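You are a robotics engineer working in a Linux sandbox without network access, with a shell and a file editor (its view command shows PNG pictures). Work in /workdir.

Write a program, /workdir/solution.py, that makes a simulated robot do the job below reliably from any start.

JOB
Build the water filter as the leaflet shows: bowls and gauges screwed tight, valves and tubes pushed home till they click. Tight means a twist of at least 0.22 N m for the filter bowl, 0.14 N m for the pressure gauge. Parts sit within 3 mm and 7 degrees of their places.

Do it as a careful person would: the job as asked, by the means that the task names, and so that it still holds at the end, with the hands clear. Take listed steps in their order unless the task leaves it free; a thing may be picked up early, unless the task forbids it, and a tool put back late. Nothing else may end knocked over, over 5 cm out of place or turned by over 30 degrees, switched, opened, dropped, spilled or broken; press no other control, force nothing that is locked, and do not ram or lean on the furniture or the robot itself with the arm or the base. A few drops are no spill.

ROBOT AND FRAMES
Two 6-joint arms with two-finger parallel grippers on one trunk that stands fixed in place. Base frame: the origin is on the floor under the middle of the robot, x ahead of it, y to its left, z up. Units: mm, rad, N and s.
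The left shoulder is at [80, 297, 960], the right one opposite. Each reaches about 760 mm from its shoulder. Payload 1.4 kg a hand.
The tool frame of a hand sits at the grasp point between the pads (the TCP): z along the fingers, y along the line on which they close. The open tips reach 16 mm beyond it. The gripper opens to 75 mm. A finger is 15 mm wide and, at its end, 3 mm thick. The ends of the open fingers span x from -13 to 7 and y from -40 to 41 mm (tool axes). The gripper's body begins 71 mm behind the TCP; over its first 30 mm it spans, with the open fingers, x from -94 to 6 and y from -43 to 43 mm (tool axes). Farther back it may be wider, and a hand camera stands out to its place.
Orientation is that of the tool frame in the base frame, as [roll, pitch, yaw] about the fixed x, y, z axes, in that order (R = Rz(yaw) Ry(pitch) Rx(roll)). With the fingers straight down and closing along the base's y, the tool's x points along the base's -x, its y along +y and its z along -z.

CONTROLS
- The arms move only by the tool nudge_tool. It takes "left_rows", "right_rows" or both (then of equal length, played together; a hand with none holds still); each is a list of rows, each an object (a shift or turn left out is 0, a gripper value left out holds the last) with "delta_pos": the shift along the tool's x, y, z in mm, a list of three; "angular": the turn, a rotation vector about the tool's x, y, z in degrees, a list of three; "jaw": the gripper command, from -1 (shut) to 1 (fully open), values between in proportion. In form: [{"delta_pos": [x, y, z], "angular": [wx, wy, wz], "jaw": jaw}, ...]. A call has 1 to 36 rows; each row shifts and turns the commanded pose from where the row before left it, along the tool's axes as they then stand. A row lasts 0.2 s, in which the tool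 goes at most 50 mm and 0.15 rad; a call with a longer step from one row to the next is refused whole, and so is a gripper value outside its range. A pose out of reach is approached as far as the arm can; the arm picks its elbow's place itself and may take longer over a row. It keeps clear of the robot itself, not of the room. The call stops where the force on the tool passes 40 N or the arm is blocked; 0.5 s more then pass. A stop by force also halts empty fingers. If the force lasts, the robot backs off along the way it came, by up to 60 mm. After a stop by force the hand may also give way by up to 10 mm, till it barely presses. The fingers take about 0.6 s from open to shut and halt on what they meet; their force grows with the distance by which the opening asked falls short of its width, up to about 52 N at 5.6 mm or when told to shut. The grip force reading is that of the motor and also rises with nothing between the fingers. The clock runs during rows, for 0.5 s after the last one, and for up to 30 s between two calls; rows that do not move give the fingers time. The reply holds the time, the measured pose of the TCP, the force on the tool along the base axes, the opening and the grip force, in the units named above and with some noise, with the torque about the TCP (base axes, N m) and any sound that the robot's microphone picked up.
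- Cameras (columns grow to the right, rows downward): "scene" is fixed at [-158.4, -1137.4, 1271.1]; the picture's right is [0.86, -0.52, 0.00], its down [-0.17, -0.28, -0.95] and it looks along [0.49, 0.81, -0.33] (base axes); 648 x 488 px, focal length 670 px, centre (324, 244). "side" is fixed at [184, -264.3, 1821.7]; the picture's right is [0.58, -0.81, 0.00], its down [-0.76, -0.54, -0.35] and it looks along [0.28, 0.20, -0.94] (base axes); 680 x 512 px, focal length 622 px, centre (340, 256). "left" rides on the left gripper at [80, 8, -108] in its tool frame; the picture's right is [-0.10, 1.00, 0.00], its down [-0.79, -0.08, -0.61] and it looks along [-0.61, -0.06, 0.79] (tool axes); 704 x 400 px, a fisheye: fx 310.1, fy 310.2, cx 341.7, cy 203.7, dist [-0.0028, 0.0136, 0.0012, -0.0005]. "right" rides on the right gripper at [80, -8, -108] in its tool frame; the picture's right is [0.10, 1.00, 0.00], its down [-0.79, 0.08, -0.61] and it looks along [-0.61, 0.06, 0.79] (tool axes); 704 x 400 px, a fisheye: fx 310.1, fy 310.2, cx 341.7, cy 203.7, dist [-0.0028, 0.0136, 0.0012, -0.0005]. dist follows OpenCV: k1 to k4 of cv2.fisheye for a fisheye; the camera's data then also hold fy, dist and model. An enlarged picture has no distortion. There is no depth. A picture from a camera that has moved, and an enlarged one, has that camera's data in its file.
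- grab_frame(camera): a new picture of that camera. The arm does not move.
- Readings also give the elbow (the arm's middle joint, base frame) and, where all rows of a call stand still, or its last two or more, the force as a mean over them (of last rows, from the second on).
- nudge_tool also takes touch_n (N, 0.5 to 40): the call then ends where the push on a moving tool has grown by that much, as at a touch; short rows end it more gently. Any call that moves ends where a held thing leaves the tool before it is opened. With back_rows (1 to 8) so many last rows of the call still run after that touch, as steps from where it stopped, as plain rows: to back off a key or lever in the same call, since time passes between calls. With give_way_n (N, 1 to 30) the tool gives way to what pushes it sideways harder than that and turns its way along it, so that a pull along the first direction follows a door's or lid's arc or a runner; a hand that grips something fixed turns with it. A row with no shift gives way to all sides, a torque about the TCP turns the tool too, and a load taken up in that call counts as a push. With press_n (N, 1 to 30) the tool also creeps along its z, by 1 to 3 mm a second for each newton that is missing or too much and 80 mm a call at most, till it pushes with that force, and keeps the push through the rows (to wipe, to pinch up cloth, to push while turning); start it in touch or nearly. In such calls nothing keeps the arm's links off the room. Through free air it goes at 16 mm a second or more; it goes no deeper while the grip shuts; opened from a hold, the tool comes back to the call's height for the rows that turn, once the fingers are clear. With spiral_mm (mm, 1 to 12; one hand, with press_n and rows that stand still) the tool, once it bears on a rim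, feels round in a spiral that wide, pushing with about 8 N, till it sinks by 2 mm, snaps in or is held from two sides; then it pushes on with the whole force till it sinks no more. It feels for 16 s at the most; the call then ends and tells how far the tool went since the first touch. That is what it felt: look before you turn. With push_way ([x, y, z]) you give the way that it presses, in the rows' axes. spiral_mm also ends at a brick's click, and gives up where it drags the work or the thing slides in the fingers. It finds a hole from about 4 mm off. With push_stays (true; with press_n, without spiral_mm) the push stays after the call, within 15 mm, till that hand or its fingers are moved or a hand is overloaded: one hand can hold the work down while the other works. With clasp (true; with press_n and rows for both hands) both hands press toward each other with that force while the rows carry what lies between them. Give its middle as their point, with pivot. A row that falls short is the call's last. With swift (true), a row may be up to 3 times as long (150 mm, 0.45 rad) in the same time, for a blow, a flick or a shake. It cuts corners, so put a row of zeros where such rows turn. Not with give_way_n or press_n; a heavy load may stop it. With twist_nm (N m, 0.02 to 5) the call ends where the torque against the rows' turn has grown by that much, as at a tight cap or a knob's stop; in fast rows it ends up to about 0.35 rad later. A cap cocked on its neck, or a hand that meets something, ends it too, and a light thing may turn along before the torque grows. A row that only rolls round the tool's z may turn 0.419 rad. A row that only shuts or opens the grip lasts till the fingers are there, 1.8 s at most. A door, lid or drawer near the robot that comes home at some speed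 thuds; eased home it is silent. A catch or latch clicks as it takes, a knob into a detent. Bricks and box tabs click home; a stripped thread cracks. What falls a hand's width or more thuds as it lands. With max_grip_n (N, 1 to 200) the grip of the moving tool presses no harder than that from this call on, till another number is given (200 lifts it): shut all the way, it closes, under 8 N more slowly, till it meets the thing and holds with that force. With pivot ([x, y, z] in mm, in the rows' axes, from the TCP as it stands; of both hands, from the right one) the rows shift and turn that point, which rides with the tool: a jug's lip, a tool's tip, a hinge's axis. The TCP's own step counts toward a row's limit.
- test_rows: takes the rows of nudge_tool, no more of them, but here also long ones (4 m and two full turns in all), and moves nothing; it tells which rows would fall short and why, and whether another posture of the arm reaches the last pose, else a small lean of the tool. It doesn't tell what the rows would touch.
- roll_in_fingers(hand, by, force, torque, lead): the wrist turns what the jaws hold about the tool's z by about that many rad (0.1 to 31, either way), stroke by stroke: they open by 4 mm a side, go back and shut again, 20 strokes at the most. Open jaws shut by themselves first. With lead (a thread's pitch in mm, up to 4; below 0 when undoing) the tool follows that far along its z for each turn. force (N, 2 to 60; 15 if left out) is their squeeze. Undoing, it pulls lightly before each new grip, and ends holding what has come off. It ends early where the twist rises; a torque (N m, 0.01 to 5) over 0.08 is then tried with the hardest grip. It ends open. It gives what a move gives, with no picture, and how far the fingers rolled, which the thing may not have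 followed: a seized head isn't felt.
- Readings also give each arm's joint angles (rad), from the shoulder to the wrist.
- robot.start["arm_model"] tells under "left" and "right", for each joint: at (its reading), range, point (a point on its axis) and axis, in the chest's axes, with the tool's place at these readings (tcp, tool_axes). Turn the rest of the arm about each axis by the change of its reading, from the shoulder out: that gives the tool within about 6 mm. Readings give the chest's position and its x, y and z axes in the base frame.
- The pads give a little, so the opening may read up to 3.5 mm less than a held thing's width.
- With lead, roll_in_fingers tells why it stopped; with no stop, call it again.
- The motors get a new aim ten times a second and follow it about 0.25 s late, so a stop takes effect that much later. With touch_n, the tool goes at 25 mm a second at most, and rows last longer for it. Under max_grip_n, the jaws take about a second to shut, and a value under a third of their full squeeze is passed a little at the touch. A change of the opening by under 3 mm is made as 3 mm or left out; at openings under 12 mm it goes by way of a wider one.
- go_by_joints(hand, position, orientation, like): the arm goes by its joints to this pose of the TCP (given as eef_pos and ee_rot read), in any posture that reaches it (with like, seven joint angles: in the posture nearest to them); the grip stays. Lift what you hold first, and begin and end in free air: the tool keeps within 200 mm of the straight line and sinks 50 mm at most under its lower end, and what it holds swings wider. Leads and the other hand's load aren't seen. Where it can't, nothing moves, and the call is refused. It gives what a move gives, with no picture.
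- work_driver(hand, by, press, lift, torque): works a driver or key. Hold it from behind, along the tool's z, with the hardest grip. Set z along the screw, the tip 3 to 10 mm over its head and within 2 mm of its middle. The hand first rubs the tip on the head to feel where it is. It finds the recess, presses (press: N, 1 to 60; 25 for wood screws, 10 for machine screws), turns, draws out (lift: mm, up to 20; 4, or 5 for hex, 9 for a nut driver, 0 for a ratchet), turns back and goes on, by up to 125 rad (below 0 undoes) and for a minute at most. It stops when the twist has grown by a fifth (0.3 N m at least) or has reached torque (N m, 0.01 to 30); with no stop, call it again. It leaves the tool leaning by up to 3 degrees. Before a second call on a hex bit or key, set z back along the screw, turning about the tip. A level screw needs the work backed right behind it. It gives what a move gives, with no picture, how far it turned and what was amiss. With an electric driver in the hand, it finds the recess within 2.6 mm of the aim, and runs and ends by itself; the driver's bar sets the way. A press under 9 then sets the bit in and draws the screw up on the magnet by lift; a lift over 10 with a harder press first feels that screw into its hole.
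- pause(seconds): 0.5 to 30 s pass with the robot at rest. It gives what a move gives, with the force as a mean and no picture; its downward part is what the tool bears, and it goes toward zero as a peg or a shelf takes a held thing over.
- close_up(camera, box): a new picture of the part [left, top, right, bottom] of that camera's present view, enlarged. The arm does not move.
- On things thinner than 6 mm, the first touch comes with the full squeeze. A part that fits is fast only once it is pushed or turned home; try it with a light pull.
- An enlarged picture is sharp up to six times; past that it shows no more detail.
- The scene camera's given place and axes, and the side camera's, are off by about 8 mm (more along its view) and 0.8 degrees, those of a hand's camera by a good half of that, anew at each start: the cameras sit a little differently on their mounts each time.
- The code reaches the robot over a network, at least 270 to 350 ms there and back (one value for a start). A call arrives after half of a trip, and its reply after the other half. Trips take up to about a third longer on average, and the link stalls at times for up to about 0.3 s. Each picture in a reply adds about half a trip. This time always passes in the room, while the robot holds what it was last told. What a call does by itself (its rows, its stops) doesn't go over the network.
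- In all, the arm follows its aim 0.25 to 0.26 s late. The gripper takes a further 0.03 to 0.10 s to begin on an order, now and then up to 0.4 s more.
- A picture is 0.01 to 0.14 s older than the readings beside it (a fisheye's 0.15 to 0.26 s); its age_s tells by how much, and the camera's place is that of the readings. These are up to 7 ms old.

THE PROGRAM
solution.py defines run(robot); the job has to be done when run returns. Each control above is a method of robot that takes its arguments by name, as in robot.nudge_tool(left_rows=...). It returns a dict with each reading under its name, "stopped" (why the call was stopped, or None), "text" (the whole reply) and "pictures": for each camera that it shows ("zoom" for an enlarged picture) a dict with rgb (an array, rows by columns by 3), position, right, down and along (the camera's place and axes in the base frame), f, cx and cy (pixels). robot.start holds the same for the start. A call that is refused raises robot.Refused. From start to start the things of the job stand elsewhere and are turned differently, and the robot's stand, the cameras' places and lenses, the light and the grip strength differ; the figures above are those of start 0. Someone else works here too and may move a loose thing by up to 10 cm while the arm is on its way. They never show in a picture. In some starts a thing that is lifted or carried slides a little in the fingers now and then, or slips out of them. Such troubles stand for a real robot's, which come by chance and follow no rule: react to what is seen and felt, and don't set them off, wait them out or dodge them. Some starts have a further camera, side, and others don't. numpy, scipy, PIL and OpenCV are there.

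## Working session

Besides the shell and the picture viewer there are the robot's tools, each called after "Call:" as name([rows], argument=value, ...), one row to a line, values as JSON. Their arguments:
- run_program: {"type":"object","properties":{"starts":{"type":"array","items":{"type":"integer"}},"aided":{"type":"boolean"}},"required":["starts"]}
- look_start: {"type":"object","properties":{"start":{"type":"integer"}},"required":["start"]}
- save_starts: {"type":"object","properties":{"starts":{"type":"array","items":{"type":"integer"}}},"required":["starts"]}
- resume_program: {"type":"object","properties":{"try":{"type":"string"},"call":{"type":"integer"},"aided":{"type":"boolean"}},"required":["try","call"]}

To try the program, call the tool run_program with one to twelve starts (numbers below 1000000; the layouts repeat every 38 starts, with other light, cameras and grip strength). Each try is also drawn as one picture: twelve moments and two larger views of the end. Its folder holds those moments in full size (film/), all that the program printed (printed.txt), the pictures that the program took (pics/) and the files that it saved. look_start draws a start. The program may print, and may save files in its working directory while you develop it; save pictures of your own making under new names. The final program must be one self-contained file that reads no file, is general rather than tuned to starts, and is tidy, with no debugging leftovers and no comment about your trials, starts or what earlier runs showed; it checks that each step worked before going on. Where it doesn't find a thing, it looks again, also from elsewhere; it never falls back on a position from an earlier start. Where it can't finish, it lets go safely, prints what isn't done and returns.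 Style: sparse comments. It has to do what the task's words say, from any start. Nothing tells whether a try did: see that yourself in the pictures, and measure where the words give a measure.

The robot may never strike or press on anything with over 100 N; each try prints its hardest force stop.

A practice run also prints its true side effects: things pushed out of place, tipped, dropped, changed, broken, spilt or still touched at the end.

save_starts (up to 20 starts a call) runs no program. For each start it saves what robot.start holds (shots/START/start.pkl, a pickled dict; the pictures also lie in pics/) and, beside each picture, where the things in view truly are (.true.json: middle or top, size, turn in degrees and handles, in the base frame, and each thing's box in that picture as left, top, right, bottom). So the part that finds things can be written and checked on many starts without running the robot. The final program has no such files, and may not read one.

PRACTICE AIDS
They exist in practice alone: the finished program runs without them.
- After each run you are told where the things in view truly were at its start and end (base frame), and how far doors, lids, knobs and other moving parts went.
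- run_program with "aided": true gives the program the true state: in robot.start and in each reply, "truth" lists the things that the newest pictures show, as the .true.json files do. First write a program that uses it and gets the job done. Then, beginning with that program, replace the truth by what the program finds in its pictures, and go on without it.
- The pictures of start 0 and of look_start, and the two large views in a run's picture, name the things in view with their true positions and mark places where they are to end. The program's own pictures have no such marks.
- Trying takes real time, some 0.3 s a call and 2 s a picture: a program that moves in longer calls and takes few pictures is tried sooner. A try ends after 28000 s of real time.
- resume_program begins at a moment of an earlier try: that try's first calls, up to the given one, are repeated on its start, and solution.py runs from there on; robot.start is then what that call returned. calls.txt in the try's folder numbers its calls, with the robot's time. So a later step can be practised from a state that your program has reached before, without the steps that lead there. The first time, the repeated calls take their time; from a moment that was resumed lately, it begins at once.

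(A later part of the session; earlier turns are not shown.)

```bash
cd /workdir/dev; cat p5_bench.py
```

```text
# ---------------------------------------------------------------- finding things and ways

STANDOFF, SPARE = 48.0, 13.0


def blobs(mask, least):
    _, _, stats, centres = cv2.connectedComponentsWithStats(mask.astype(np.uint8))
    return centres[1:][stats[1:, 4] >= least]


def corners(centre, radius):
    return centre + radius * np.vstack([np.eye(3), -np.eye(3)])


def manifold_guesses(view):
    """Poses of the manifold that three evenly spaced blue spots suggest."""
    spots, guesses = view.on_level(blobs(closeness(view.tint, PAINT['blue']) > 0.45, 6), 56.0)[:40], []
    for a, b in itertools.permutations(spots, 2):
        miss = norm(spots - (a + b) / 2).min()
        if 115 < norm(a - b) < 215 and miss < 8 and a[1] - b[1] > abs(a[0] - b[0]):
            yaw = np.arctan2(b[0] - a[0], a[1] - b[1])
            guesses.append((miss + abs(norm(a - b) - 160) / 6, shift(*(a + b)[:2] / 2) @ rz(yaw) @ shift(-NECKS[1][0])))
    return [T for _, T in sorted(guesses, key=lambda g: g[0])[:8]]


def guesses(view, kind, rests, others, count, fallen):
    """The rest poses at which the picture's colours best suit this kind of part; a fallen one may lie on the manifold."""
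    new = view.unexplained(others)
    maps = {p: cv2.GaussianBlur(closeness(view.tint, PAINT[p]) * new, (0, 0), 2) for p in {probe[-1] for probe in kind.probes}}
    anything = cv2.dilate(np.max(list(maps.values()), 0), np.ones((9, 9)))
    x, y = grid(np.arange(BENCH_X[0] + 10, BENCH_X[1] - 10, 5.0), np.arange(BENCH_Y[0] + 15, BENCH_Y[1] - 10, 5.0))
    z, poses, scores = level(x, y) * fallen, [], []
    for rest in rests:
        middle = apply(rest, [0, 0, kind.height / 2])
        p = np.c_[x, y, z] + middle
        uv = view.pixel(p)
        keep = view.shows(uv, 10) & (norm(p - view.T[:3, 3]) < 650)
        if kind is not GASKET:
            keep &= anything[tuple(np.clip(uv, 0, view.size - 1).astype(int).T[::-1])] > 0.4
        keep[keep] = clearance(p[keep, None], 0, others, -10) > 3
        for yaw in np.arange(0, 360, 360 if abs(rest[2, 2]) > 0.7 else 10) * DEG * keep.any():
            T = rz(yaw) @ rest
            side = unit(np.cross(view.T[:3, 3] - p[keep], T[:3, 2]))
            toward, score = np.cross(T[:3, 2], side), 0
            for *at, ahead, aside, weight, paint in kind.probes:
                uv = view.pixel(p[keep] - middle + apply(T, at) + ahead * toward + aside * side)
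                score += weight * view.shows(uv) * maps[paint][tuple(np.clip(uv, 0, view.size - 1).astype(int).T[::-1])]
            best = np.argsort(-score)[:300]
            poses += list(shift(x[keep][best], y[keep][best], z[keep][best]) @ T)
            scores += list(score[best] / sum(max(probe[-2], 0) for probe in kind.probes))
    chosen = []
    for k in np.argsort(scores)[::-1][:3000]:
        if scores[k] < 0.22 or len(chosen) == count:
            break
        here = apply(poses[k], kind.middle)
        if all(norm(apply(T, kind.middle) - here) > 0.6 * kind.radius for T in chosen):
            chosen.append(poses[k])
    return chosen


def looseness(part, T, mm):
    """How a resting part may be off: mostly along the bench, and turned if that shows."""
    spin, tilt = 0.01 if part.kind.round and abs(T[2, 2]) > 0.7 else min(1.5 * mm, 10), 0.3 + mm / 15
    return spread([mm, mm, 0.4 + mm / 15], [tilt, tilt, spin])


def spun(prior, kind, T):
    """A round part's turn about its own axis does not show; a valve's may be a little off."""
    axis = np.outer(np.r_[0, 0, 0, T[:3, 2]], np.r_[0, 0, 0, T[:3, 2]])
    return (np.eye(6) - axis) @ prior @ (np.eye(6) - axis) + (not kind.round) * (3 * DEG) ** 2 * axis


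def alike(kind, T, eye):
    """The rest poses that look much like T from the eye."""
    middle = apply(T, [0, 0, kind.height / 2])
    heading = np.arctan2(T[1, 2], T[0, 2])
    if kind is GASKET and not level(*middle[:2]):
        return [shift(*(eye + (middle - eye) * (eye[2] - r[2, 3] - 3) / (eye[2] - middle[2]))[:2]) @ r for r in kind.rests]
    if abs(T[2, 2]) > 0.7:
        return [T] if kind.round else [T @ rz(a) for a in HEADINGS[::2]]
    return [shift(*middle[:2], level(*middle[:2])) @ rz(heading + a) @ rest for rest in kind.rests if abs(rest[2, 2]) < 0.7
            for a in (0, np.pi)[:1 + (kind is BOWL)]]


def weigh(view, body, others, prior, clear=0.5):
    """Fits a body to the picture. Returns how well it is borne out (0 to 1), and the fit."""
    fit = view.fit([body], others, body.centre, prior)
    shown, colour = view.cover(body.at(motion(fit.step, body.centre) @ body.T), others)
    return np.sqrt(fit.share * colour) * min(shown / clear, fit.count / 20, 1) - 0.005 * fit.strain, fit


class Bench:
    """What is known of the bench, and how the arms get about over it."""

    def __init__(self, robot):
        self.robot, self.rng = robot, np.random.default_rng(0)
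        self.arms = [Arm(robot, 'left'), Arm(robot, 'right')]
        self.parts = [Part(k) for k in [GASKET] * 3 + [BOWL] * 3 + VALVES + TUBES + CARTRIDGES[::-1] + [GAUGE] * 2]
        self.leaflet = LEAFLET.at(shift(85))
        self.furniture = [MANIFOLD, self.leaflet]
        self.surveyed = False

    def bodies(self, *leave):
        return self.furniture + [p for p in self.parts if p.T is not None and p not in leave]

    def placed(self, kind):
        return [p for p in self.parts if p.kind is kind and p.T is not None]

    def obstacles(self, arm, *leave):
        other = self.arms[arm is self.arms[0]].frames(self.arms[arm is self.arms[0]].q)
        limbs = [Body([], other[-1], [box((-125, 105), (-65, 65), (-215, 16), 'any')]),
                 Body([], other[2], [Rod(60, 0, FORE + 40, 'any')])]
        return self.bodies(*leave) + limbs + [arm.stand, WALL]

    # ---- ways

    def room(self, arm, q, gap=None):
        unseen = max([p.kind.height for p in self.lost()], default=0.0) if self.surveyed else 130.0
        return clearance(*arm.balls(q, gap, arm.load), self.obstacles(arm), unseen)

    def route(self, arm, goal, gap):
        """Joint waypoints to the goal that keep clear of everything; a load is carried low."""
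        ends = np.array([arm.q, goal])
        tips, tight = arm.frames(ends)[-1][:, :3, 3], self.room(arm, ends, gap) - 1.5

        def clear(a, b):
            q = np.linspace(a, b, int(abs(b - a).max() / 0.04) + 2)
            need = (tight + 0.2 * norm(arm.frames(q)[-1][:, None, :3, 3] - tips)).min(1)
            return all((self.room(arm, q[k::3], gap) >= np.minimum(need[k::3], 22)).all() for k in range(min(3, len(q))))

        way = [goal] if clear(*ends) else self.detour(ends, clear)
        if arm.load:
            way = [q for a, b in zip([arm.q, *way], way) for q in np.linspace(a, b, int(abs(b - a).max() / 0.2) + 2)[1:]]
            for step, k in itertools.product((50, 50, 25, 25, 12), range(len(way) - 1)):
                q = arm.joints(shift(z=-step) @ arm.frames(way[k])[-1])
                if slack(q) > 0.1 and self.room(arm, q[None], gap)[0] > 24 and clear([arm.q, *way][k], q) and clear(q, way[k + 1]):
                    way[k] = q
        return way

    def detour(self, ends, clear):
        for noise in (0.08, 0.25, 0.5):
            raised = np.c_[ends[:, 0], [[-0.25, 1.35, 1.3, 0, 0]] * 2]
            vias = ends + self.rng.uniform(0.1, 1, (24, 2, 1)) * (raised - ends) * self.rng.uniform(0.3, 1, (24, 2, 6))
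            vias = np.clip(vias + self.rng.normal(0, noise, vias.shape), LOW + 0.1, HIGH - 0.1)
            near = [list(itertools.islice((v for v in sorted(vias[:, k], key=lambda v: norm(v - ends[k])) if clear(ends[k], v)), 8))
                    for k in (0, 1)]
            ways = [[a, ends[1]] for a in near[0]] + [[ends[0], b] for b in near[1]] + [[a, b] for a in near[0] for b in near[1]]
            for a, b in sorted(ways, key=lambda w: norm(np.diff([ends[0], *w, ends[1]], axis=0)).sum()):
                if clear(a, b):
                    return [a, b, ends[1]]
        raise Trouble('no free way')

    def travel(self, arm, goal, gap=None):
        """Moves to joint angles; the fingers take the given opening on the way."""
        way = self.route(arm, goal, None if gap is None else max(gap, arm.gap))
        if arm.follow(way, 11.0 if arm.load else 36.0, gap=gap):
            raise Trouble('the arm met something on its way')

    def back_off(self, arm):
        """Takes an empty hand out of a tight place, each time by the roomiest straight way."""
        arm.relax(min(arm.gap + SPARE * (arm.squeeze > 3), OPEN))
        for _ in range(3):
            if self.room(arm, arm.q[None])[0] > 18:
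                return
            back = -arm.T[:3, 2]
            ways = unit(np.vstack([back, Z, back + Z + self.rng.normal(0, 0.8, (40, 3))]))
            q = arm.joints(shift(*np.multiply.outer(ways.T, [6, 14, 26, 40])) @ arm.T)
            worth = self.room(arm, q).mean(1) + 3 * ways @ back + self.rng.normal(0, 0.5, len(ways)) - 99 * (slack(q).min(1) < 0.03)
            arm.follow(list(q[np.argmax(worth)]), 10.0)

    def rest_pose(self, arm):
        return np.array([0.75 * arm.side, -0.3, 1.6, 1.35, 0, 0])

    def use(self, arm):
        """Takes the other arm out of the way."""
        other = self.arms[arm is self.arms[0]]
        if abs(other.q - self.rest_pose(other)).max() > 0.1:
            self.travel(other, self.rest_pose(other))

    def face(self, arm, target, distance, whim=0.3):
        """Moves to a pose from which the camera has a free view of the target; whim makes it vary."""
        self.use(arm)
        n, rand = 500, self.rng.uniform
        out = target - arm.base(arm.x)[:3, 3]
        T = aim(np.arctan2(out[1], out[0]) + rand(-1, 1, n), rand(-0.2, 1.0, n), rand(-1.2, 1.2, n))
        sight = (T @ arm.mount @ rx(rand(0.2, 0.5, n)))[:, :3, 2]
        eyes = target - sight * distance * rand(0.9, 1.3, (n, 1))
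        T[:, :3, 3] = eyes - T[:, :3, :3] @ arm.mount[:3, 3]
        q = arm.joints(T)
        cost = 2 * sight[:, 2] + 0.15 * norm(q - arm.q) + norm(eyes - target) / distance + rand(0, whim, n)
        cost[(slack(q) < 0.15) | (sight[:, 2] > -0.4)] = np.inf
        for k in np.argsort(cost)[:min(60, np.isfinite(cost).sum())]:
            if self.room(arm, q[k:k + 1], OPEN)[0] > 24 and cast(eyes[k], sight[k:k + 1], self.bodies())[0] > norm(eyes[k] - target) - 70:
                return self.travel(arm, q[k])
        raise Trouble('no place to look from')

    # ---- seeing

    def fix(self, arm, view, pivot):
        """Corrects the arm's pose by what the picture shows of the manifold."""
        marks = [MANIFOLD] + [p for p in self.parts if p.fitted and p.kind in [BOWL, *VALVES]]
        others = [b for b in self.bodies() if b not in marks] + arm.own()
        fit = view.fit(marks, others, pivot, 2 * arm.doubt(view, pivot) + spread(1, 0.2))
        if fit.share < 0.45 or fit.count < 25:
            return False
        arm.learn(view, pivot, fit, spread(0.25, 0.08))
        return True

    def around(self, arm, part, T):
        """What may hide the part or lie behind it; a tube stands in something."""
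        foot = [STUMP.at(shift(*T[:2, 3]))] if part.kind in TUBES and T[2, 2] > 0.7 and T[2, 3] > 2 else []
        return self.bodies(part) + arm.own() + foot

    def see(self, arm, view, part, poses, least=0.5, clear=0.4):
        """Takes the best of these poses for the part, if the picture bears it out. A fallen part may lean on something."""
        fits = []
        for T, leaning in itertools.product(poses, range(1 + part.fallen)):
            pivot = apply(T, part.middle)
            noise = spun(spread(2 * part.doubt, 2 * part.doubt), part.kind, T) if leaning else looseness(part, T, part.doubt)
            prior = 2 * arm.doubt(view, pivot) + noise + spread(1.0, 0.5)
            worth, fit = weigh(view, part.at(T), self.around(arm, part, T), prior, clear)
            worth -= 0.08 * leaning
            if worth > least and all(norm(p.centre - pivot - fit.step[:3]) > 10 for p in self.placed(part.kind) if p is not part):
                fits.append((worth * fit.count ** 0.3, fit, T, pivot, noise))
        if fits:
            _, fit, T, pivot, noise = max(fits, key=lambda f: f[0])
            part.T = motion(arm.learn(view, pivot, fit, noise + spread(0.5, 0.5)), pivot) @ T
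            part.T = self.right_way(view, part, part.T, self.around(arm, part, T))
        return bool(fits)

    def vacant(self, p):
        inside = BENCH_X[0] + 5 < p[0] < BENCH_X[1] and abs(p[1]) < BENCH_Y[1] - 10
        return inside and all(body.gap(p) > -2 for body in self.bodies())

    def right_way(self, view, part, T, others):
        """Tells a valve's ends apart by its lever, which reaches farther toward the upper one."""
        if part.sure:
            return T
        ways = [T, T @ shift(z=part.kind.height) @ rx(np.pi)]
        scores = [view.agreement(part.at(way), others)[1] + 4 * (way[2, 1] < -0.3 or way[2, 2] > 0.7) for way in ways]
        part.sure = abs(scores[0] - scores[1]) > 12
        return ways[np.argmax(scores)]

    def first_sight(self, arm):
        """Finds the manifold with this arm's camera, and the camera's colour balance."""
        view = arm.look(corners(np.zeros(3), 400))
        pixels = view.rgb[::4, ::4].reshape(-1, 3)
        bright = pixels[np.argsort(-pixels.min(1))[:len(pixels) // 25]]
        view.recolour(170 / np.median(bright, 0))
        fits = [(view.fit([MANIFOLD.at(T)], [LEAFLET.at(T @ shift(85))] + arm.own(), T[:3, 3], spread(18, 4)), T)
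                for T in manifold_guesses(view)]
        fit, T = max(fits, key=lambda f: f[0].count * f[0].share, default=(Fit(), None))
        if fit.share < 0.5 or fit.count < 40:
            return False
        step, info = between(np.eye(4), motion(fit.step, T[:3, 3]) @ T), inv(spread(4, 1))
        arm.learn(view, np.zeros(3), Fit(step, info=info, pull=info @ step), spread(1, 0.2))
        uv = view.pixel([(-40, y, DECK) for y in range(-120, 121, 8)])
        arm.balance = view.balance * 182 / np.quantile(sample(view.rgb, uv[None])[0], 0.6, 0)
        return True

    def see_fingers(self, arm, view):
        tool = copy.copy(view)
        tool.T, tool.ground = arm.eye(arm.x), 'any'
        H = arm.seeming(arm.eye, tool.T, np.zeros(3), arm.x)[1]
        fit = tool.fit([hand_body(arm.gap).at(np.eye(4))], [], np.zeros(3), 2 * H @ arm.P @ H.T + spread(0.7, 0.2))
        if fit.share > 0.5:
            arm.learn(tool, np.zeros(3), fit, spread(0.8, 1.0), arm.eye)
            view.T = arm.camera(arm.x)
        return fit.share > 0.5

    def calibrate(self, arm):
        self.use(arm)
        for heading, shoulder in [(-0.55, -0.3), (-0.3, -0.45), (-0.85, -0.4), (-0.5, 0.0), (0.0, -0.5)]:
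            self.travel(arm, np.array([heading * arm.side, shoulder, 1.35 - shoulder, 1.4, 0, 0]), OPEN)
            if self.first_sight(arm):
                break
        else:
            raise Trouble('the manifold is not to be seen')
        fixes = fingers = 0
        for _ in range(14):
            with contextlib.suppress(Trouble):
                self.face(arm, np.array([0, self.rng.uniform(-60, 60), 30]), 300, 3.0)
            view = arm.look(np.vstack([corners(np.zeros(3), 130), corners(arm.T[:3, 3], 45)]))
            fingers += self.see_fingers(arm, view)
            fixes += self.fix(arm, view, np.zeros(3))
            if fixes >= 6 and fingers >= 2:
                break
        if fixes < 4:
            raise Trouble('the manifold is not seen well enough')
        self.see_leaflet(arm, arm.look(np.array([(60, -260, 0), (60, 260, 0), (170, 0, 130)])))

    def search(self, arm, view, least, thorough):
        """Looks for the lost parts in a wide picture, and makes sure of each in an enlarged one."""
        eye = view.T[:3, 3]
        for kind in dict.fromkeys(p.kind for p in self.lost()):
            missing, found = sorted((p for p in self.lost() if p.kind is kind), key=lambda p: not p.fallen), []
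            part, fallen = missing[0], missing[0].fallen
            usual = [r for r in kind.rests if fallen or any(abs(r[2, 2] - p.home[2, 2]) < 0.3 for p in missing)]
            for guess in guesses(view, kind, kind.rests if thorough else usual, self.bodies() + arm.own(), len(missing) + 2, fallen):
                for T in alike(kind, guess, eye) if kind is BOWL else [guess]:
                    pivot = apply(T, kind.middle)
                    prior = arm.doubt(view, pivot) + looseness(part, T, 7)
                    worth, fit = weigh(view, kind.at(T), self.around(arm, part, T), prior, least + 0.2)
                    odd = 0.12 * all(abs(T[2, 2] - r[2, 2]) > 0.3 for r in usual)
                    found.append((worth - odd, least + odd, motion(fit.step * [1, 1, 0, 0, 0, 1], pivot) @ T))
            for worth, needed, T in sorted(found, key=lambda f: -f[0]):
                if missing and worth > least - 0.1 and self.vacant(apply(T, kind.middle)):
                    missing[0].doubt, missing[0].sure = 5.0, kind.round
                    closer = arm.look(corners(apply(T, kind.middle), 1.2 * kind.radius + 15))
                    if self.see(arm, closer, missing[0], alike(kind, T, eye), needed, least + 0.2):
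                        missing.pop(0)

    def review(self, arm, view):
        """Forgets loose parts that should show plainly in the picture and do not."""
        for part in self.parts:
            if part.T is not None and not part.fitted and norm(part.centre - view.T[:3, 3]) < 420:
                others = self.around(arm, part, part.T)
                if view.cover(part, others)[0] > 0.8:
                    prior = 2 * arm.doubt(view, part.centre) + looseness(part, part.T, 5)
                    if weigh(view, part, others, prior)[0] < 0.3:
                        part.home, part.T = part.T, None

    def lost(self):
        return [p for p in self.parts if p.T is None and not any(arm.load and arm.load[0] is p for arm in self.arms)]

    def survey(self):
        """Looks over the bench until every part is found."""
        places = np.array([(x, y * s, 20) for s in (1, -1) for x, y in ((-120, 110), (-130, 380), (110, 390))], float)
        if self.surveyed and self.lost():
            near = self.lost()[0].home[:3, 3]
            places = np.vstack([[*near[:2], 20], places[np.argsort(norm(places - near))]])
        for turn, place in itertools.product(range(4), places):
            if not self.lost():
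                break
            arm = self.arms[int(place[1] < 0)]
            with contextlib.suppress(Trouble):
                self.face(arm, place, 360 - 30 * turn, 0.3 + turn)
                view = arm.look(corners(place, 220))
                self.review(arm, view)
                self.search(arm, view, max(0.62 - 0.05 * turn, 0.5), turn > 0)

    def find_furniture(self):
        """Places the rack under the gaskets and the holder round the tubes."""
        for body, kinds, across in ((RACK, [GASKET], 90), (HOLDER, TUBES, 0)):
            spots = [p.T[:3, 3] for p in self.parts if p.kind in kinds and p.T is not None and p.T[2, 3] > 2]
            if len(spots) > 1:
                a, b = max(itertools.combinations(spots, 2), key=lambda ends: norm(ends[0] - ends[1]))
                self.furniture.append(body.at(shift(*(a + b)[:2] / 2) @ rz(np.arctan2(b[1] - a[1], b[0] - a[0]) + across * DEG)))

    def see_leaflet(self, arm, view):
        pivot = self.leaflet.T[:3, 3]
        fit = view.fit([self.leaflet], [MANIFOLD] + arm.own(), pivot, spread([6, 20, 0.3], [0.1, 0.1, 2]))
        if fit.share > 0.5 and fit.count > 25:
            self.leaflet.T = motion(fit.step * [1, 1, 0, 0, 0, 1], pivot) @ self.leaflet.T
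```

```bash
cd /workdir/dev; cat p6_plan.py p7_hand.py
```

```text
# ---------------------------------------------------------------- choosing grasps

Move = collections.namedtuple('Move', 'cost arm grip heading goal last')


class Seat:
    """Where a part is to end, and heights above that: where it enters its fitting, up to where it then
    slides freely, where it is brought in, and where it is let go."""

    def __init__(self, kind, at, z, entry, free, lift, drop=0.0):
        self.kind, self.T, self.begun, self.part, self.strokes = kind, shift(*at, z), None, None, []
        self.entry, self.free, self.lift, self.drop = entry, free, lift, drop

    @property
    def turns(self):
        return self.strokes[-1][0] if self.strokes else 0.0

    def holds(self, T):
        return norm((T - self.T)[:2, 3]) < 20


def steps():
    """The leaflet's steps, in order."""
    return [[Seat(GASKET, p, DECK, 19.4, 9, 45, drop=9) for p in NECKS],
            [Seat(k, p, NECK_TOP, 15.1, 0, 30) for k, p in zip(CARTRIDGES, NECKS)],
            [Seat(BOWL, p, DECK + 6, 13.4, 8.7, 112, drop=8) for p in NECKS],
            [Seat(GAUGE, p, DECK, 10.8, 5, 26) for p in STUDS],
            [Seat(k, p, DECK + 4, 15.7, 1, 35) for k, p in zip(VALVES, STUBS)],
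            [Seat(k, p, DECK + 34, 18, 2, 48) for k, p in zip(TUBES, STUBS)]]


def penalty(margin, least, poor, good):
    """What a small margin costs: little down to a poor one, then steeply more."""
    want = np.maximum((good - margin) / (good - poor), 0)
    return np.where(margin > least, 3 * want ** 2 + 25 * np.maximum(want - 1, 0), np.inf)


@functools.cache
def possible(kind):
    """Which grasps leave the hand clear of the part itself."""
    free = np.zeros(kind.grasps.shape[:2], bool)
    for k, width in enumerate(kind.widths):
        poses = [(kind.grasps[k], width + 1, 0.2), (kind.grasps[k] @ shift(z=-15), width + SPARE, 1)]
        free[k] = np.all([clearance(apply(T, hand_balls(gap, 0)[:, :3]), hand_balls(gap, 0)[:, 3], [kind.at(np.eye(4))], -1e3) > least
                          for T, gap, least in poses], 0)
    return free


class Planner:
    """Finds the way of a part to its seat, by up to three rests on the bench."""

    def __init__(self, bench, part):
        self.bench, self.part, self.kind = bench, part, part.kind
        steep = np.minimum(abs(self.kind.tilts), abs(np.pi - self.kind.tilts))
        self.each = (1 + 0.3 * steep ** 2 + 8 * (self.kind.levels > self.kind.height))[:, None]

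    def over_bench(self, T):
        sunk = min(apply(T, part_balls(self.kind)[:, :3])[:, 2].min(), 0)
        free, up = possible(self.kind).copy(), (shift(z=-sunk) @ T @ self.kind.grasps)[..., 2, :]
        for width in np.unique(self.kind.widths):
            balls, some = hand_balls(width + SPARE, 0), self.kind.widths == width
            free[some] &= (up[some] @ np.c_[balls[:, :3], np.ones(len(balls))].T - balls[:, 3]).min(-1) > 0.5
        return free

    def reach(self, T, allowed, lift=30.0):
        """Cost of each hand, grip and heading for the part at T, by the joints alone."""
        cost, tools = np.full((2, *allowed.shape), np.inf), T @ self.kind.grasps[allowed]
        for side, arm in enumerate(self.bench.arms):
            margin = slack(arm.joints(tools))
            some = margin > 0.03
            for way in (shift(z=lift) @ tools[some], tools[some] @ shift(z=-STANDOFF)):
                margin[some] = np.minimum(margin[some], slack(arm.joints(way)) + 0.02)
            snagged = sum((norm(tools[:, :3, 3] - S[:3, 3]) < 70) & (np.sum(tools[:, :3, :3] * S[:3, :3], (1, 2)) > 2.85) for S in arm.snags)
            cost[side][allowed] = penalty(margin, 0.03, 0.1, 0.45) + 3 * snagged
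        return cost

    def crowding(self, T, cost, ways, weight=1.0):
        """Adds the cost of what stands near the hand at T and after these moves (up, back)."""
        for side, arm in enumerate(self.bench.arms):
            bodies = self.bench.bodies(self.part) + [WALL, arm.stand]
            for width in np.unique(self.kind.widths):
                some = np.isfinite(cost[side]) & (self.kind.widths == width)[:, None]
                if some.any():
                    tools = T @ self.kind.grasps[some]
                    room = [clearance(*arm.balls(arm.joints(shift(z=up) @ tools @ shift(z=-back)), width + (SPARE if up == 0 else 0)),
                                      bodies, -4, 12) for up, back in ways]
                    cost[side][some] += weight * penalty(np.min(room, 0), -1.5, 1.5, 10)
        return cost

    def handling(self, T, lift=30.0):
        ways = [(0, 0), (0, STANDOFF / 2), (0, STANDOFF), (lift / 2, 0), (lift, 0)]
        allowed = self.over_bench(T)
        if self.kind is GASKET and T[2, 3] < 20:
            # a ring squashes in the grip, and the fingertips must not meet its rack as they follow
            tips = apply(T @ self.kind.grasps, hand_balls(37, 0)[:, :3])
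            allowed &= clearance(tips, 0, self.bench.furniture, -1e3) > 0
        return self.crowding(T, self.reach(T, allowed, lift), ways)

    def hidden(self, T):
        """Whether something stands between the camera and the part at T, just before each grasp."""
        eyes, middle = (T @ self.kind.grasps @ shift(z=-STANDOFF) @ camera_mount(0))[..., None, :3, 3], apply(T, self.kind.middle)
        return clearance(middle + (eyes - middle) * np.linspace(0.3, 0.9, 8)[:, None], 0, self.bench.bodies(self.part), -99) < 0

    def finishing(self, seat):
        cost = self.handling(shift(z=seat.drop) @ seat.T, seat.lift - seat.drop) + 1.5 * self.each
        tilts = self.kind.tilts[:, None]
        # a push should be straight and short; a tube seen end-on and a ring seen edge-on are hard to place
        if self.kind in TUBES:
            cost += 0.06 * (self.kind.levels[:, None] - 48) + 25 * np.maximum(0.15 - tilts, 0)
        return cost + (self.kind in VALVES + TUBES) * 3 * tilts ** 2 + (self.kind is GASKET) * 40 * np.maximum(tilts - 0.45, 0)

    def wrench(self, T):
        """The arm, the first grasp and the clockwise angle of the strokes that best screw the part at T."""
        allowed, ways = self.over_bench(T) & (self.kind.widths == self.kind.widths.min())[:, None], [(0, 0), (0, STANDOFF / 2), (0, STANDOFF)]
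        cost = [self.crowding(S, self.reach(S, allowed, 0.0), ways, 6.0) for S in T @ rz(np.array([0, 5, 10]) * DEG)]
        cost, spans = np.stack(cost, -1).reshape(2, -1, 72), np.arange(4, 22)
        worst = np.maximum.accumulate([np.roll(cost, k, -1) for k in range(22)])[spans]
        total = worst + 90 / spans[:, None, None, None] + 2 * self.each
        span, side, grip, heading = best = np.unravel_index(np.argmin(total), total.shape)
        if np.isinf(total[best]):
            raise Trouble('no way to turn it')
        return self.bench.arms[side], rz(5 * heading * DEG) @ self.kind.grasps[grip, 0], 5 * spans[span] * DEG

    def rests(self, lying, step):
        """Free places to put the part down: poses, their rough costs, and the cost of using them."""
        kind, radius = self.kind, self.kind.widths.max() / 2
        x, y = grid(np.arange(BENCH_X[0] + radius + 22, 200, step), np.arange(-480, 481, step + 10))
        ways = [rz(a) @ rest for rest in kind.rests if abs(rest[2, 2]) < 0.5 for a in HEADINGS[::2]] if lying else [shift()]
        for way in ways:
            allowed = self.over_bench(way) if lying or kind.round else np.repeat(self.over_bench(way).any(1)[:, None], 24, 1)
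            axis = np.c_[x, y, 0 * x + 3][:, None] + apply(way, np.outer(np.linspace(0, kind.height, 5), Z)) * [1, 1, 0]
            room = clearance(axis, radius, self.bench.bodies(self.part), -1e3, 60)
            edge = np.minimum(axis[..., 0] - BENCH_X[0], BENCH_Y[1] - abs(axis[..., 1])).min(1)
            for k in np.flatnonzero((room > 16) & (edge > radius + 20)):
                T = shift(x[k], y[k]) @ way
                cost, price = self.reach(T, allowed), 1 + lying + 20 / room[k] + 40 / edge[k] + 8 * (kind in TUBES)
                for j in range(0, 24, 24 if lying or kind.round else 2):
                    yield T @ rz(HEADINGS[j]), np.where(self.over_bench(way) if j == 0 else possible(kind), np.roll(cost, -j, -1), np.inf), price

    def spare(self, arm):
        """Where the held part can be put down as it is held: where it came from, or else at a free place in easy reach."""
        homes, foot = [] if self.kind in TUBES else [self.part.home], arm.base(arm.x)[:2, 3]
        others = (T @ rz(a) for lying in (False, True)
                  for T, *_ in sorted(self.rests(lying, 60), key=lambda r: r[2] + abs(norm(r[0][:2, 3] - foot) - 400) / 100)
                  for a in HEADINGS[:24 if self.kind.round else 1])
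        for T in itertools.chain(homes, others):
            q = arm.joints(shift(z=[0, 30]) @ T @ inv(arm.load[1]))
            if slack(q).min() > 0.03 and clearance(*arm.balls(q), self.bench.obstacles(arm), -4).min() > 0:
                return T
        raise Trouble('no place to put it down')

    def pinching(self, arm, T, gap):
        """The least margin (about mm) of each tool pose: in reach, clear of all, and meeting the part from opposite sides."""
        pads = np.array([(x, y, z) for y in np.arange(-gap / 2, gap / 2, 1.5) for x in (-3, 4) for z in (13, 9, 3, -5)])
        points = apply(T, pads)
        depth, rows = self.part.gap(points), np.arange(len(T))
        touch = np.array([points[rows, np.argmax(np.where(depth < 0, s * pads[:, 1], -99) - depth, 1)] + s * T[:, :3, 1] for s in (1, -1)])
        a, b = unit(self.part.gap(touch[:, :, None] + np.eye(3)) - self.part.gap(touch[:, :, None] - np.eye(3)))
        square = np.minimum(np.sum(unit(touch[0] - touch[1]) * (a - b), 1), np.sum(T[:, :3, 1] * (a - b), 1)) / 2
        margins = [-depth.min(1), 30 * (square - 0.8), 6 - 13 * norm(a + b)]
        for back in (0, 15, STANDOFF):
            q = arm.joints(T @ shift(z=-back))
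            balls = arm.balls(q, gap)
            margins += [25 * slack(q), clearance(*balls, self.bench.bodies(self.part) + [WALL, arm.stand], -1), clearance(*balls, [self.part], -99) - 2]
        return np.min(margins, 0)

    def pinch(self, arm):
        """For a part that no planned grip can take: a grasp and an opening that will do to draw it along the bench, or None."""
        centre, rng, found = self.part.centre, self.bench.rng, []
        out = centre - arm.base(arm.x)[:3, 3]
        for gap in np.minimum(self.kind.widths.min() + np.array([SPARE, 24, 42]), OPEN):
            best = np.array([[np.arctan2(out[1], out[0]), 0.7, 0, *centre]])
            for scale in np.outer(0.75 ** np.arange(11), [0.5, 0.3, 0.8, self.part.radius / 2, self.part.radius / 2, 8]):
                tries = np.vstack([best, best[rng.integers(len(best), size=700)] + scale * rng.standard_normal((700, 6))])
                T = shift(*tries[:, 3:].T) @ aim(*tries[:, :3].T) @ shift(z=-10)
                margin = self.pinching(arm, T, gap)
                best = tries[np.argsort(-margin)[:20]]
            found.append((margin.max(), inv(self.part.T) @ T[margin.argmax()], gap))
        margin, grasp, gap = max(found, key=lambda f: f[0] - 0.02 * f[2])
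        self.margin=margin
        return (grasp, gap) if margin > 0.3 else None

    def drag(self, arm):
        """Two shifts: one draws the pinched part to a roomier place in easier reach, the other also sets it down there."""
        part, ends = self.part, self.bench.rng.uniform(-130, 130, (400, 1, 3)) * [1, 1, 0]
        low = apply(part.T, part_balls(self.kind)[:, :3])[:, 2].min()
        ways = shift(*np.moveaxis(np.hstack([ends * np.linspace(0.1, 1, 8)[:, None] + 4 * Z, ends + (2 - low) * Z]), -1, 0))
        q, at = arm.joints(ways @ arm.T), part.centre + ends[:, 0]
        room = clearance(*arm.balls(q, None, (part, inv(arm.T) @ part.T)), self.bench.obstacles(arm, part), -99)
        cost = abs(norm((at - arm.base(arm.x)[:3, 3])[:, :2]) - 420) / 10 - room.mean(1) / 2 - room[:, -1] / 2
        edge = np.minimum(at[:, 0] - BENCH_X[0], BENCH_Y[1] - abs(at[:, 1])) - part.radius
        cost[(slack(q).min(1) < 0) | (room.min(1) < -1) | (edge < 20)] = np.inf
        if np.isinf(cost.min()):
            raise Trouble(f'no way to draw the {self.kind.name} in')
        return ways[cost.argmin(), -2:]

    def plan(self, seat):
        """The next move, with the cost of all that remain."""
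        def least(cost):
            return cost.min(-1, keepdims=True) if self.kind.round else cost

        spins = np.array([0, 7.5 * DEG][:1 + self.kind.round])
        # a ring that hangs on its neck is only set right, not taken off
        hangs = self.kind is GASKET and seat.holds(self.part.T)
        start = np.concatenate([self.handling(T, 8.0 if hangs else 30.0) + 4 * self.hidden(T) for T in self.part.T @ rz(spins)], -1)
        end = self.finishing(seat)
        stages = [([], 4.5), (self.rests(False, 40), 11), (self.rests(True, 90), 18), (self.rests(True, 47), np.inf)]
        poses, costs, prices, exact = [seat.T], [end], [0.0], {0}
        for rests, extra in [([], np.inf)] if hangs else stages:
            for T, cost, price in rests:
                if np.isfinite(cost).any():
                    poses.append(T), costs.append(cost.astype(np.float32)), prices.append(price)
            table = np.array([least(c) for c in costs], np.float32)
            for _ in range(80):
                # onward[n][k]: the least cost from resting at place k, with n more moves at most
                onward = [np.r_[0, [np.inf] * (len(poses) - 1)]]
                leave = [table[0]]
                for _ in range(3):
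                    onward.append(np.r_[0, (table[1:] + self.each + leave[-1]).min((1, 2, 3), initial=np.inf) + prices[1:]])
                    leave.append((table + onward[-1][:, None, None, None]).min(0))
                here, way = least(start), []
                for n in (3, 2, 1, 0):
                    total = here + self.each + leave[n]
                    grip = np.unravel_index(np.argmin(total), total.shape)
                    way.append((total[grip], grip, int(np.argmin(table[(slice(None), *grip)] + onward[n]))))
                    here = table[way[-1][2]]
                    if way[-1][2] == 0:
                        break
                rough = {k for *_, k in way} - exact
                if not rough or np.isinf(way[0][0]):
                    break
                for k in rough:
                    costs[k] = self.handling(poses[k])
                    table[k] = least(costs[k])
                exact |= rough
            total, (side, grip, heading), k = way[0]
            if not rough and total < least(end).min() + extra:
                take, put = (c[side, grip].argmin() if self.kind.round else heading for c in (start, costs[k]))
                take = np.add.outer(spins, HEADINGS).flat[take]
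                return Move(total, self.bench.arms[side], grip, take, poses[k] @ rz(HEADINGS[put] - take), k == 0)
        raise Trouble('no way to take it there')


# ---------------------------------------------------------------- handling

class Hands(Bench):
    """Takes parts, carries them and puts them down."""

    def refresh(self, arm, part):
        """Looks at a part and its neighbours from above. Returns whether all are where they were."""
        near = [p for p in self.parts if p.T is not None and not p.fitted and norm(p.centre - part.centre) < 170]
        before = [p.centre for p in near]
        self.face(arm, part.centre, 250)
        view = arm.look(corners(part.centre, 150))
        self.review(arm, view)
        for p in sorted(near, key=lambda p: p is part):
            if p.T is not None:
                p.doubt = 3.0
                self.see(arm, view, p, [p.T], 0.6, 0.7)
        return all(p.T is not None and norm(p.centre - c) < 6 for p, c in zip(near, before))

    def come_to(self, arm, part, grasp, gap):
        """Looks at the part from just before a grasp, and brings the open fingers round it."""
        back = shift(z=-STANDOFF)
        self.use(arm)
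        self.travel(arm, arm.joints(part.T @ grasp @ back), gap)
        part.home = part.T
        for part.doubt in (4.0, 1.5, 1.0):
            arm.settle(part.T @ grasp @ back, 3.0)
            view = arm.look(corners(part.centre, 1.1 * part.radius + 12))
            if not self.see(arm, view, part, [part.T] if part.sure else alike(part.kind, part.T, view.T[:3, 3]), 0.36):
                part.T = None
            if part.T is None or norm(between(part.home, part.T)[3:]) > 20 * DEG:
                raise Trouble(f'the {part.kind.name} is not as it was')
            if part.doubt < 4 and norm(between(arm.T, part.T @ grasp @ back)[:3]) < 5:
                break
        self.reach_in(arm, part.T @ grasp)

    def draw_in(self, part):
        """Draws a part that lies too far out, or too close to something, to a better place. It is then to be looked for anew."""
        for arm in sorted(self.arms, key=lambda a: norm(part.centre - a.base(a.x)[:3, 3])):
            hold = Planner(self, part).pinch(arm)
            if hold:
                self.come_to(arm, part, *hold)
                along, down = Planner(self, part).drag(arm)
                arm.grip(min(part.kind.force, 25.0))
                start = arm.T
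                if not (arm.line(shift(z=3) @ start, 2.0) or arm.line(along @ start, 6.0)):
                    arm.line(down @ start, 4.0, free=False)
                part.T = arm.T @ inv(start) @ part.T
                arm.relax()
                arm.relax(hold[1])
                arm.line(arm.T @ shift(z=-STANDOFF))
                break
        part.home, part.T, part.fallen = part.T, None, part.fallen or not hold

    def take(self, arm, part, grip, heading):
        kind = part.kind
        self.come_to(arm, part, rz(heading) @ kind.grasps[grip, 0], min(kind.widths[grip] + SPARE, OPEN))
        arm.grip(kind.force)
        arm.load, part.home, part.T = (part, inv(arm.T) @ part.T), part.T, None
        part.gripped = part.taken = arm.load[1]
        if not kind.widths[grip] * (0.5 if kind is GASKET else 0.95) - 4 < arm.gap < kind.widths[grip] + 4:
            arm.load = None
            raise Trouble(f'the fingers missed the {kind.name}')
        if not self.at_neck(arm):
            self.lift(arm, self.held(arm)[2, 3] + 1)
            self.check_grip(arm)

    def lift(self, arm, least=0.0):
        """Raises the held part straight up, clear of the manifold's fittings. One that will not come is let go."""
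        part, (x, y, z) = arm.load[0], self.held(arm)[:3, 3]
        clear = (100 + 50 * (part.kind is BOWL)) * (MANIFOLD.gap([x, y, 10]) < 0)
        if z < max(clear, least):
            part.fast = bool(arm.line(shift(z=30) @ arm.T, free=False) or self.held(arm)[2, 3] < z + 13)
            if part.fast:
                self.let_go(arm)
                raise Trouble(f'the {part.kind.name} does not come up')
        if self.held(arm)[2, 3] < clear:
            arm.line(shift(z=clear - self.held(arm)[2, 3]) @ arm.T)

    def reach_in(self, arm, goal):
        arm.settle(goal @ shift(z=-14), 2.0)
        arm.settle(goal, 1.2)

    def held(self, arm):
        return arm.T @ arm.load[1]

    def squashed(self, arm):
        return arm.load[0].kind is GASKET and arm.gap < 51

    def at_neck(self, arm):
        """Whether the hand holds a ring that has sprung round on a neck; lifted far off it, it drops."""
        x, y, z = self.held(arm)[:3, 3]
        return arm.load[0].kind is GASKET and not self.squashed(arm) and norm(np.subtract(NECKS, (x, y))).min() < 20 and z < 66

    def look_held(self, arm, extra=()):
        return arm.look(np.vstack([apply(self.held(arm), part_balls(arm.load[0].kind)[:, :3]), corners(arm.T[:3, 3], 50), *extra]))

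    def see_held(self, arm, view, prior=None, least=10):
        """Corrects how the part lies in the fingers. Every fit starts from how it was gripped, lest errors add up."""
        part, pivot = arm.load[0], arm.T[:3, 3]
        view.T, view.contrast = arm.camera(arm.x), 0.01
        if prior is None:
            prior = spread([2, 0.5, 2], [1, 6, 1], arm.T) if part.kind is GASKET else spread([0.8, 0.5, 0.8], [1, 1, 1], arm.T)
        T = arm.T @ part.gripped
        fit = view.fit([part.at(T)], self.bodies() + arm.own()[:1], pivot, spun(prior, part.kind, T))
        if fit.share < 0.4 + 0.015 * norm(fit.step[:3]) or fit.count < least or self.squashed(arm):
            return 0.0
        if part.kind is not GAUGE or norm(fit.step[:3]) > 2:
            arm.load = part, inv(arm.T) @ motion(fit.step, pivot) @ T
        return fit.share

    def measure_grip(self, arm):
        """Finds out, where the held part shows all round, whether it has slid. Returns whether it was seen."""
        if self.squashed(arm):
            return False
        part, view = arm.load[0], self.look_held(arm)
        close = self.see_held(arm, view, None if part.kind is GASKET else spread([1.5, 1, 1.5], [1.2, 2.5, 1.2], arm.T))
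        load = arm.load
        wide = close < 0.9 and self.see_held(arm, view, spread([5, 1, 5], [2, 9, 2], arm.T), 20) > max(close + 0.1, 0.55)
        arm.load = arm.load if wide else load
        part.gripped = arm.load[1]
        return bool(close or wide)

    def check_grip(self, arm):
        self.measure_grip(arm)
        part, now = arm.load
        if norm((inv(now) - inv(part.taken))[:3, 3]) > 6.5:
            raise Trouble(f'the {part.kind.name} has slid in the fingers')

    def let_go(self, arm):
        """Opens the fingers a little and backs them off."""
        arm.relax()
        part = arm.load[0]
        part.T, arm.load = self.held(arm), None
        arm.relax(min(max(arm.gap, part.kind.widths.min()) + SPARE, OPEN))
        arm.line(arm.T @ shift(z=-STANDOFF))

    def bring(self, arm, T):
        self.travel(arm, arm.joints(T @ inv(arm.load[1])))

    def lower(self, arm, goal, height):
        """Takes the held part's lower end straight to a height above its goal."""
        return arm.line(shift(*(goal[:3, 3] + height * Z - self.held(arm)[:3, 3])) @ arm.T, 4.0, free=False)

    def put_down(self, arm, T):
        part = arm.load[0]
        self.bring(arm, shift(z=30) @ T)
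        self.measure_grip(arm)
        arm.settle(shift(z=8) @ T @ inv(arm.load[1]), 1.5)
        self.lower(arm, T, -3)
        self.let_go(arm)
        part.T = part.home = shift(*(part.centre - apply(T, part.middle))[:2]) @ T
        part.fallen = False

    def look_over(self, arm, at):
        """Looks at the held part and the manifold round a place, and corrects what is known of both."""
        view = self.look_held(arm, [[(0, np.clip(at[1] + y, -180, 180), DECK) for y in (-120, 120)], corners(at, 60)])
        self.fix(arm, view, at)
        return self.see_held(arm, view)

    def align(self, arm, goal, tolerance=4.0, rise=9.0):
        """Brings the held part to a pose over the manifold."""
        for _ in range(6):
            arm.settle(goal @ inv(arm.load[1]), tolerance, arm.load[1][:3, 3], rise)
            before = self.held(arm)
            seen = self.look_over(arm, goal[:3, 3] - 20 * Z) or self.measure_grip(arm)
            miss = between(self.held(arm), goal)
            if seen and norm(between(before, self.held(arm))[:3]) < 2 and norm(miss[:2]) < tolerance + 0.5 and norm(miss[3:]) < 3 * DEG:
                return
        if not seen or norm(miss[:2]) > 5:
            raise Trouble('the part could not be lined up')
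```

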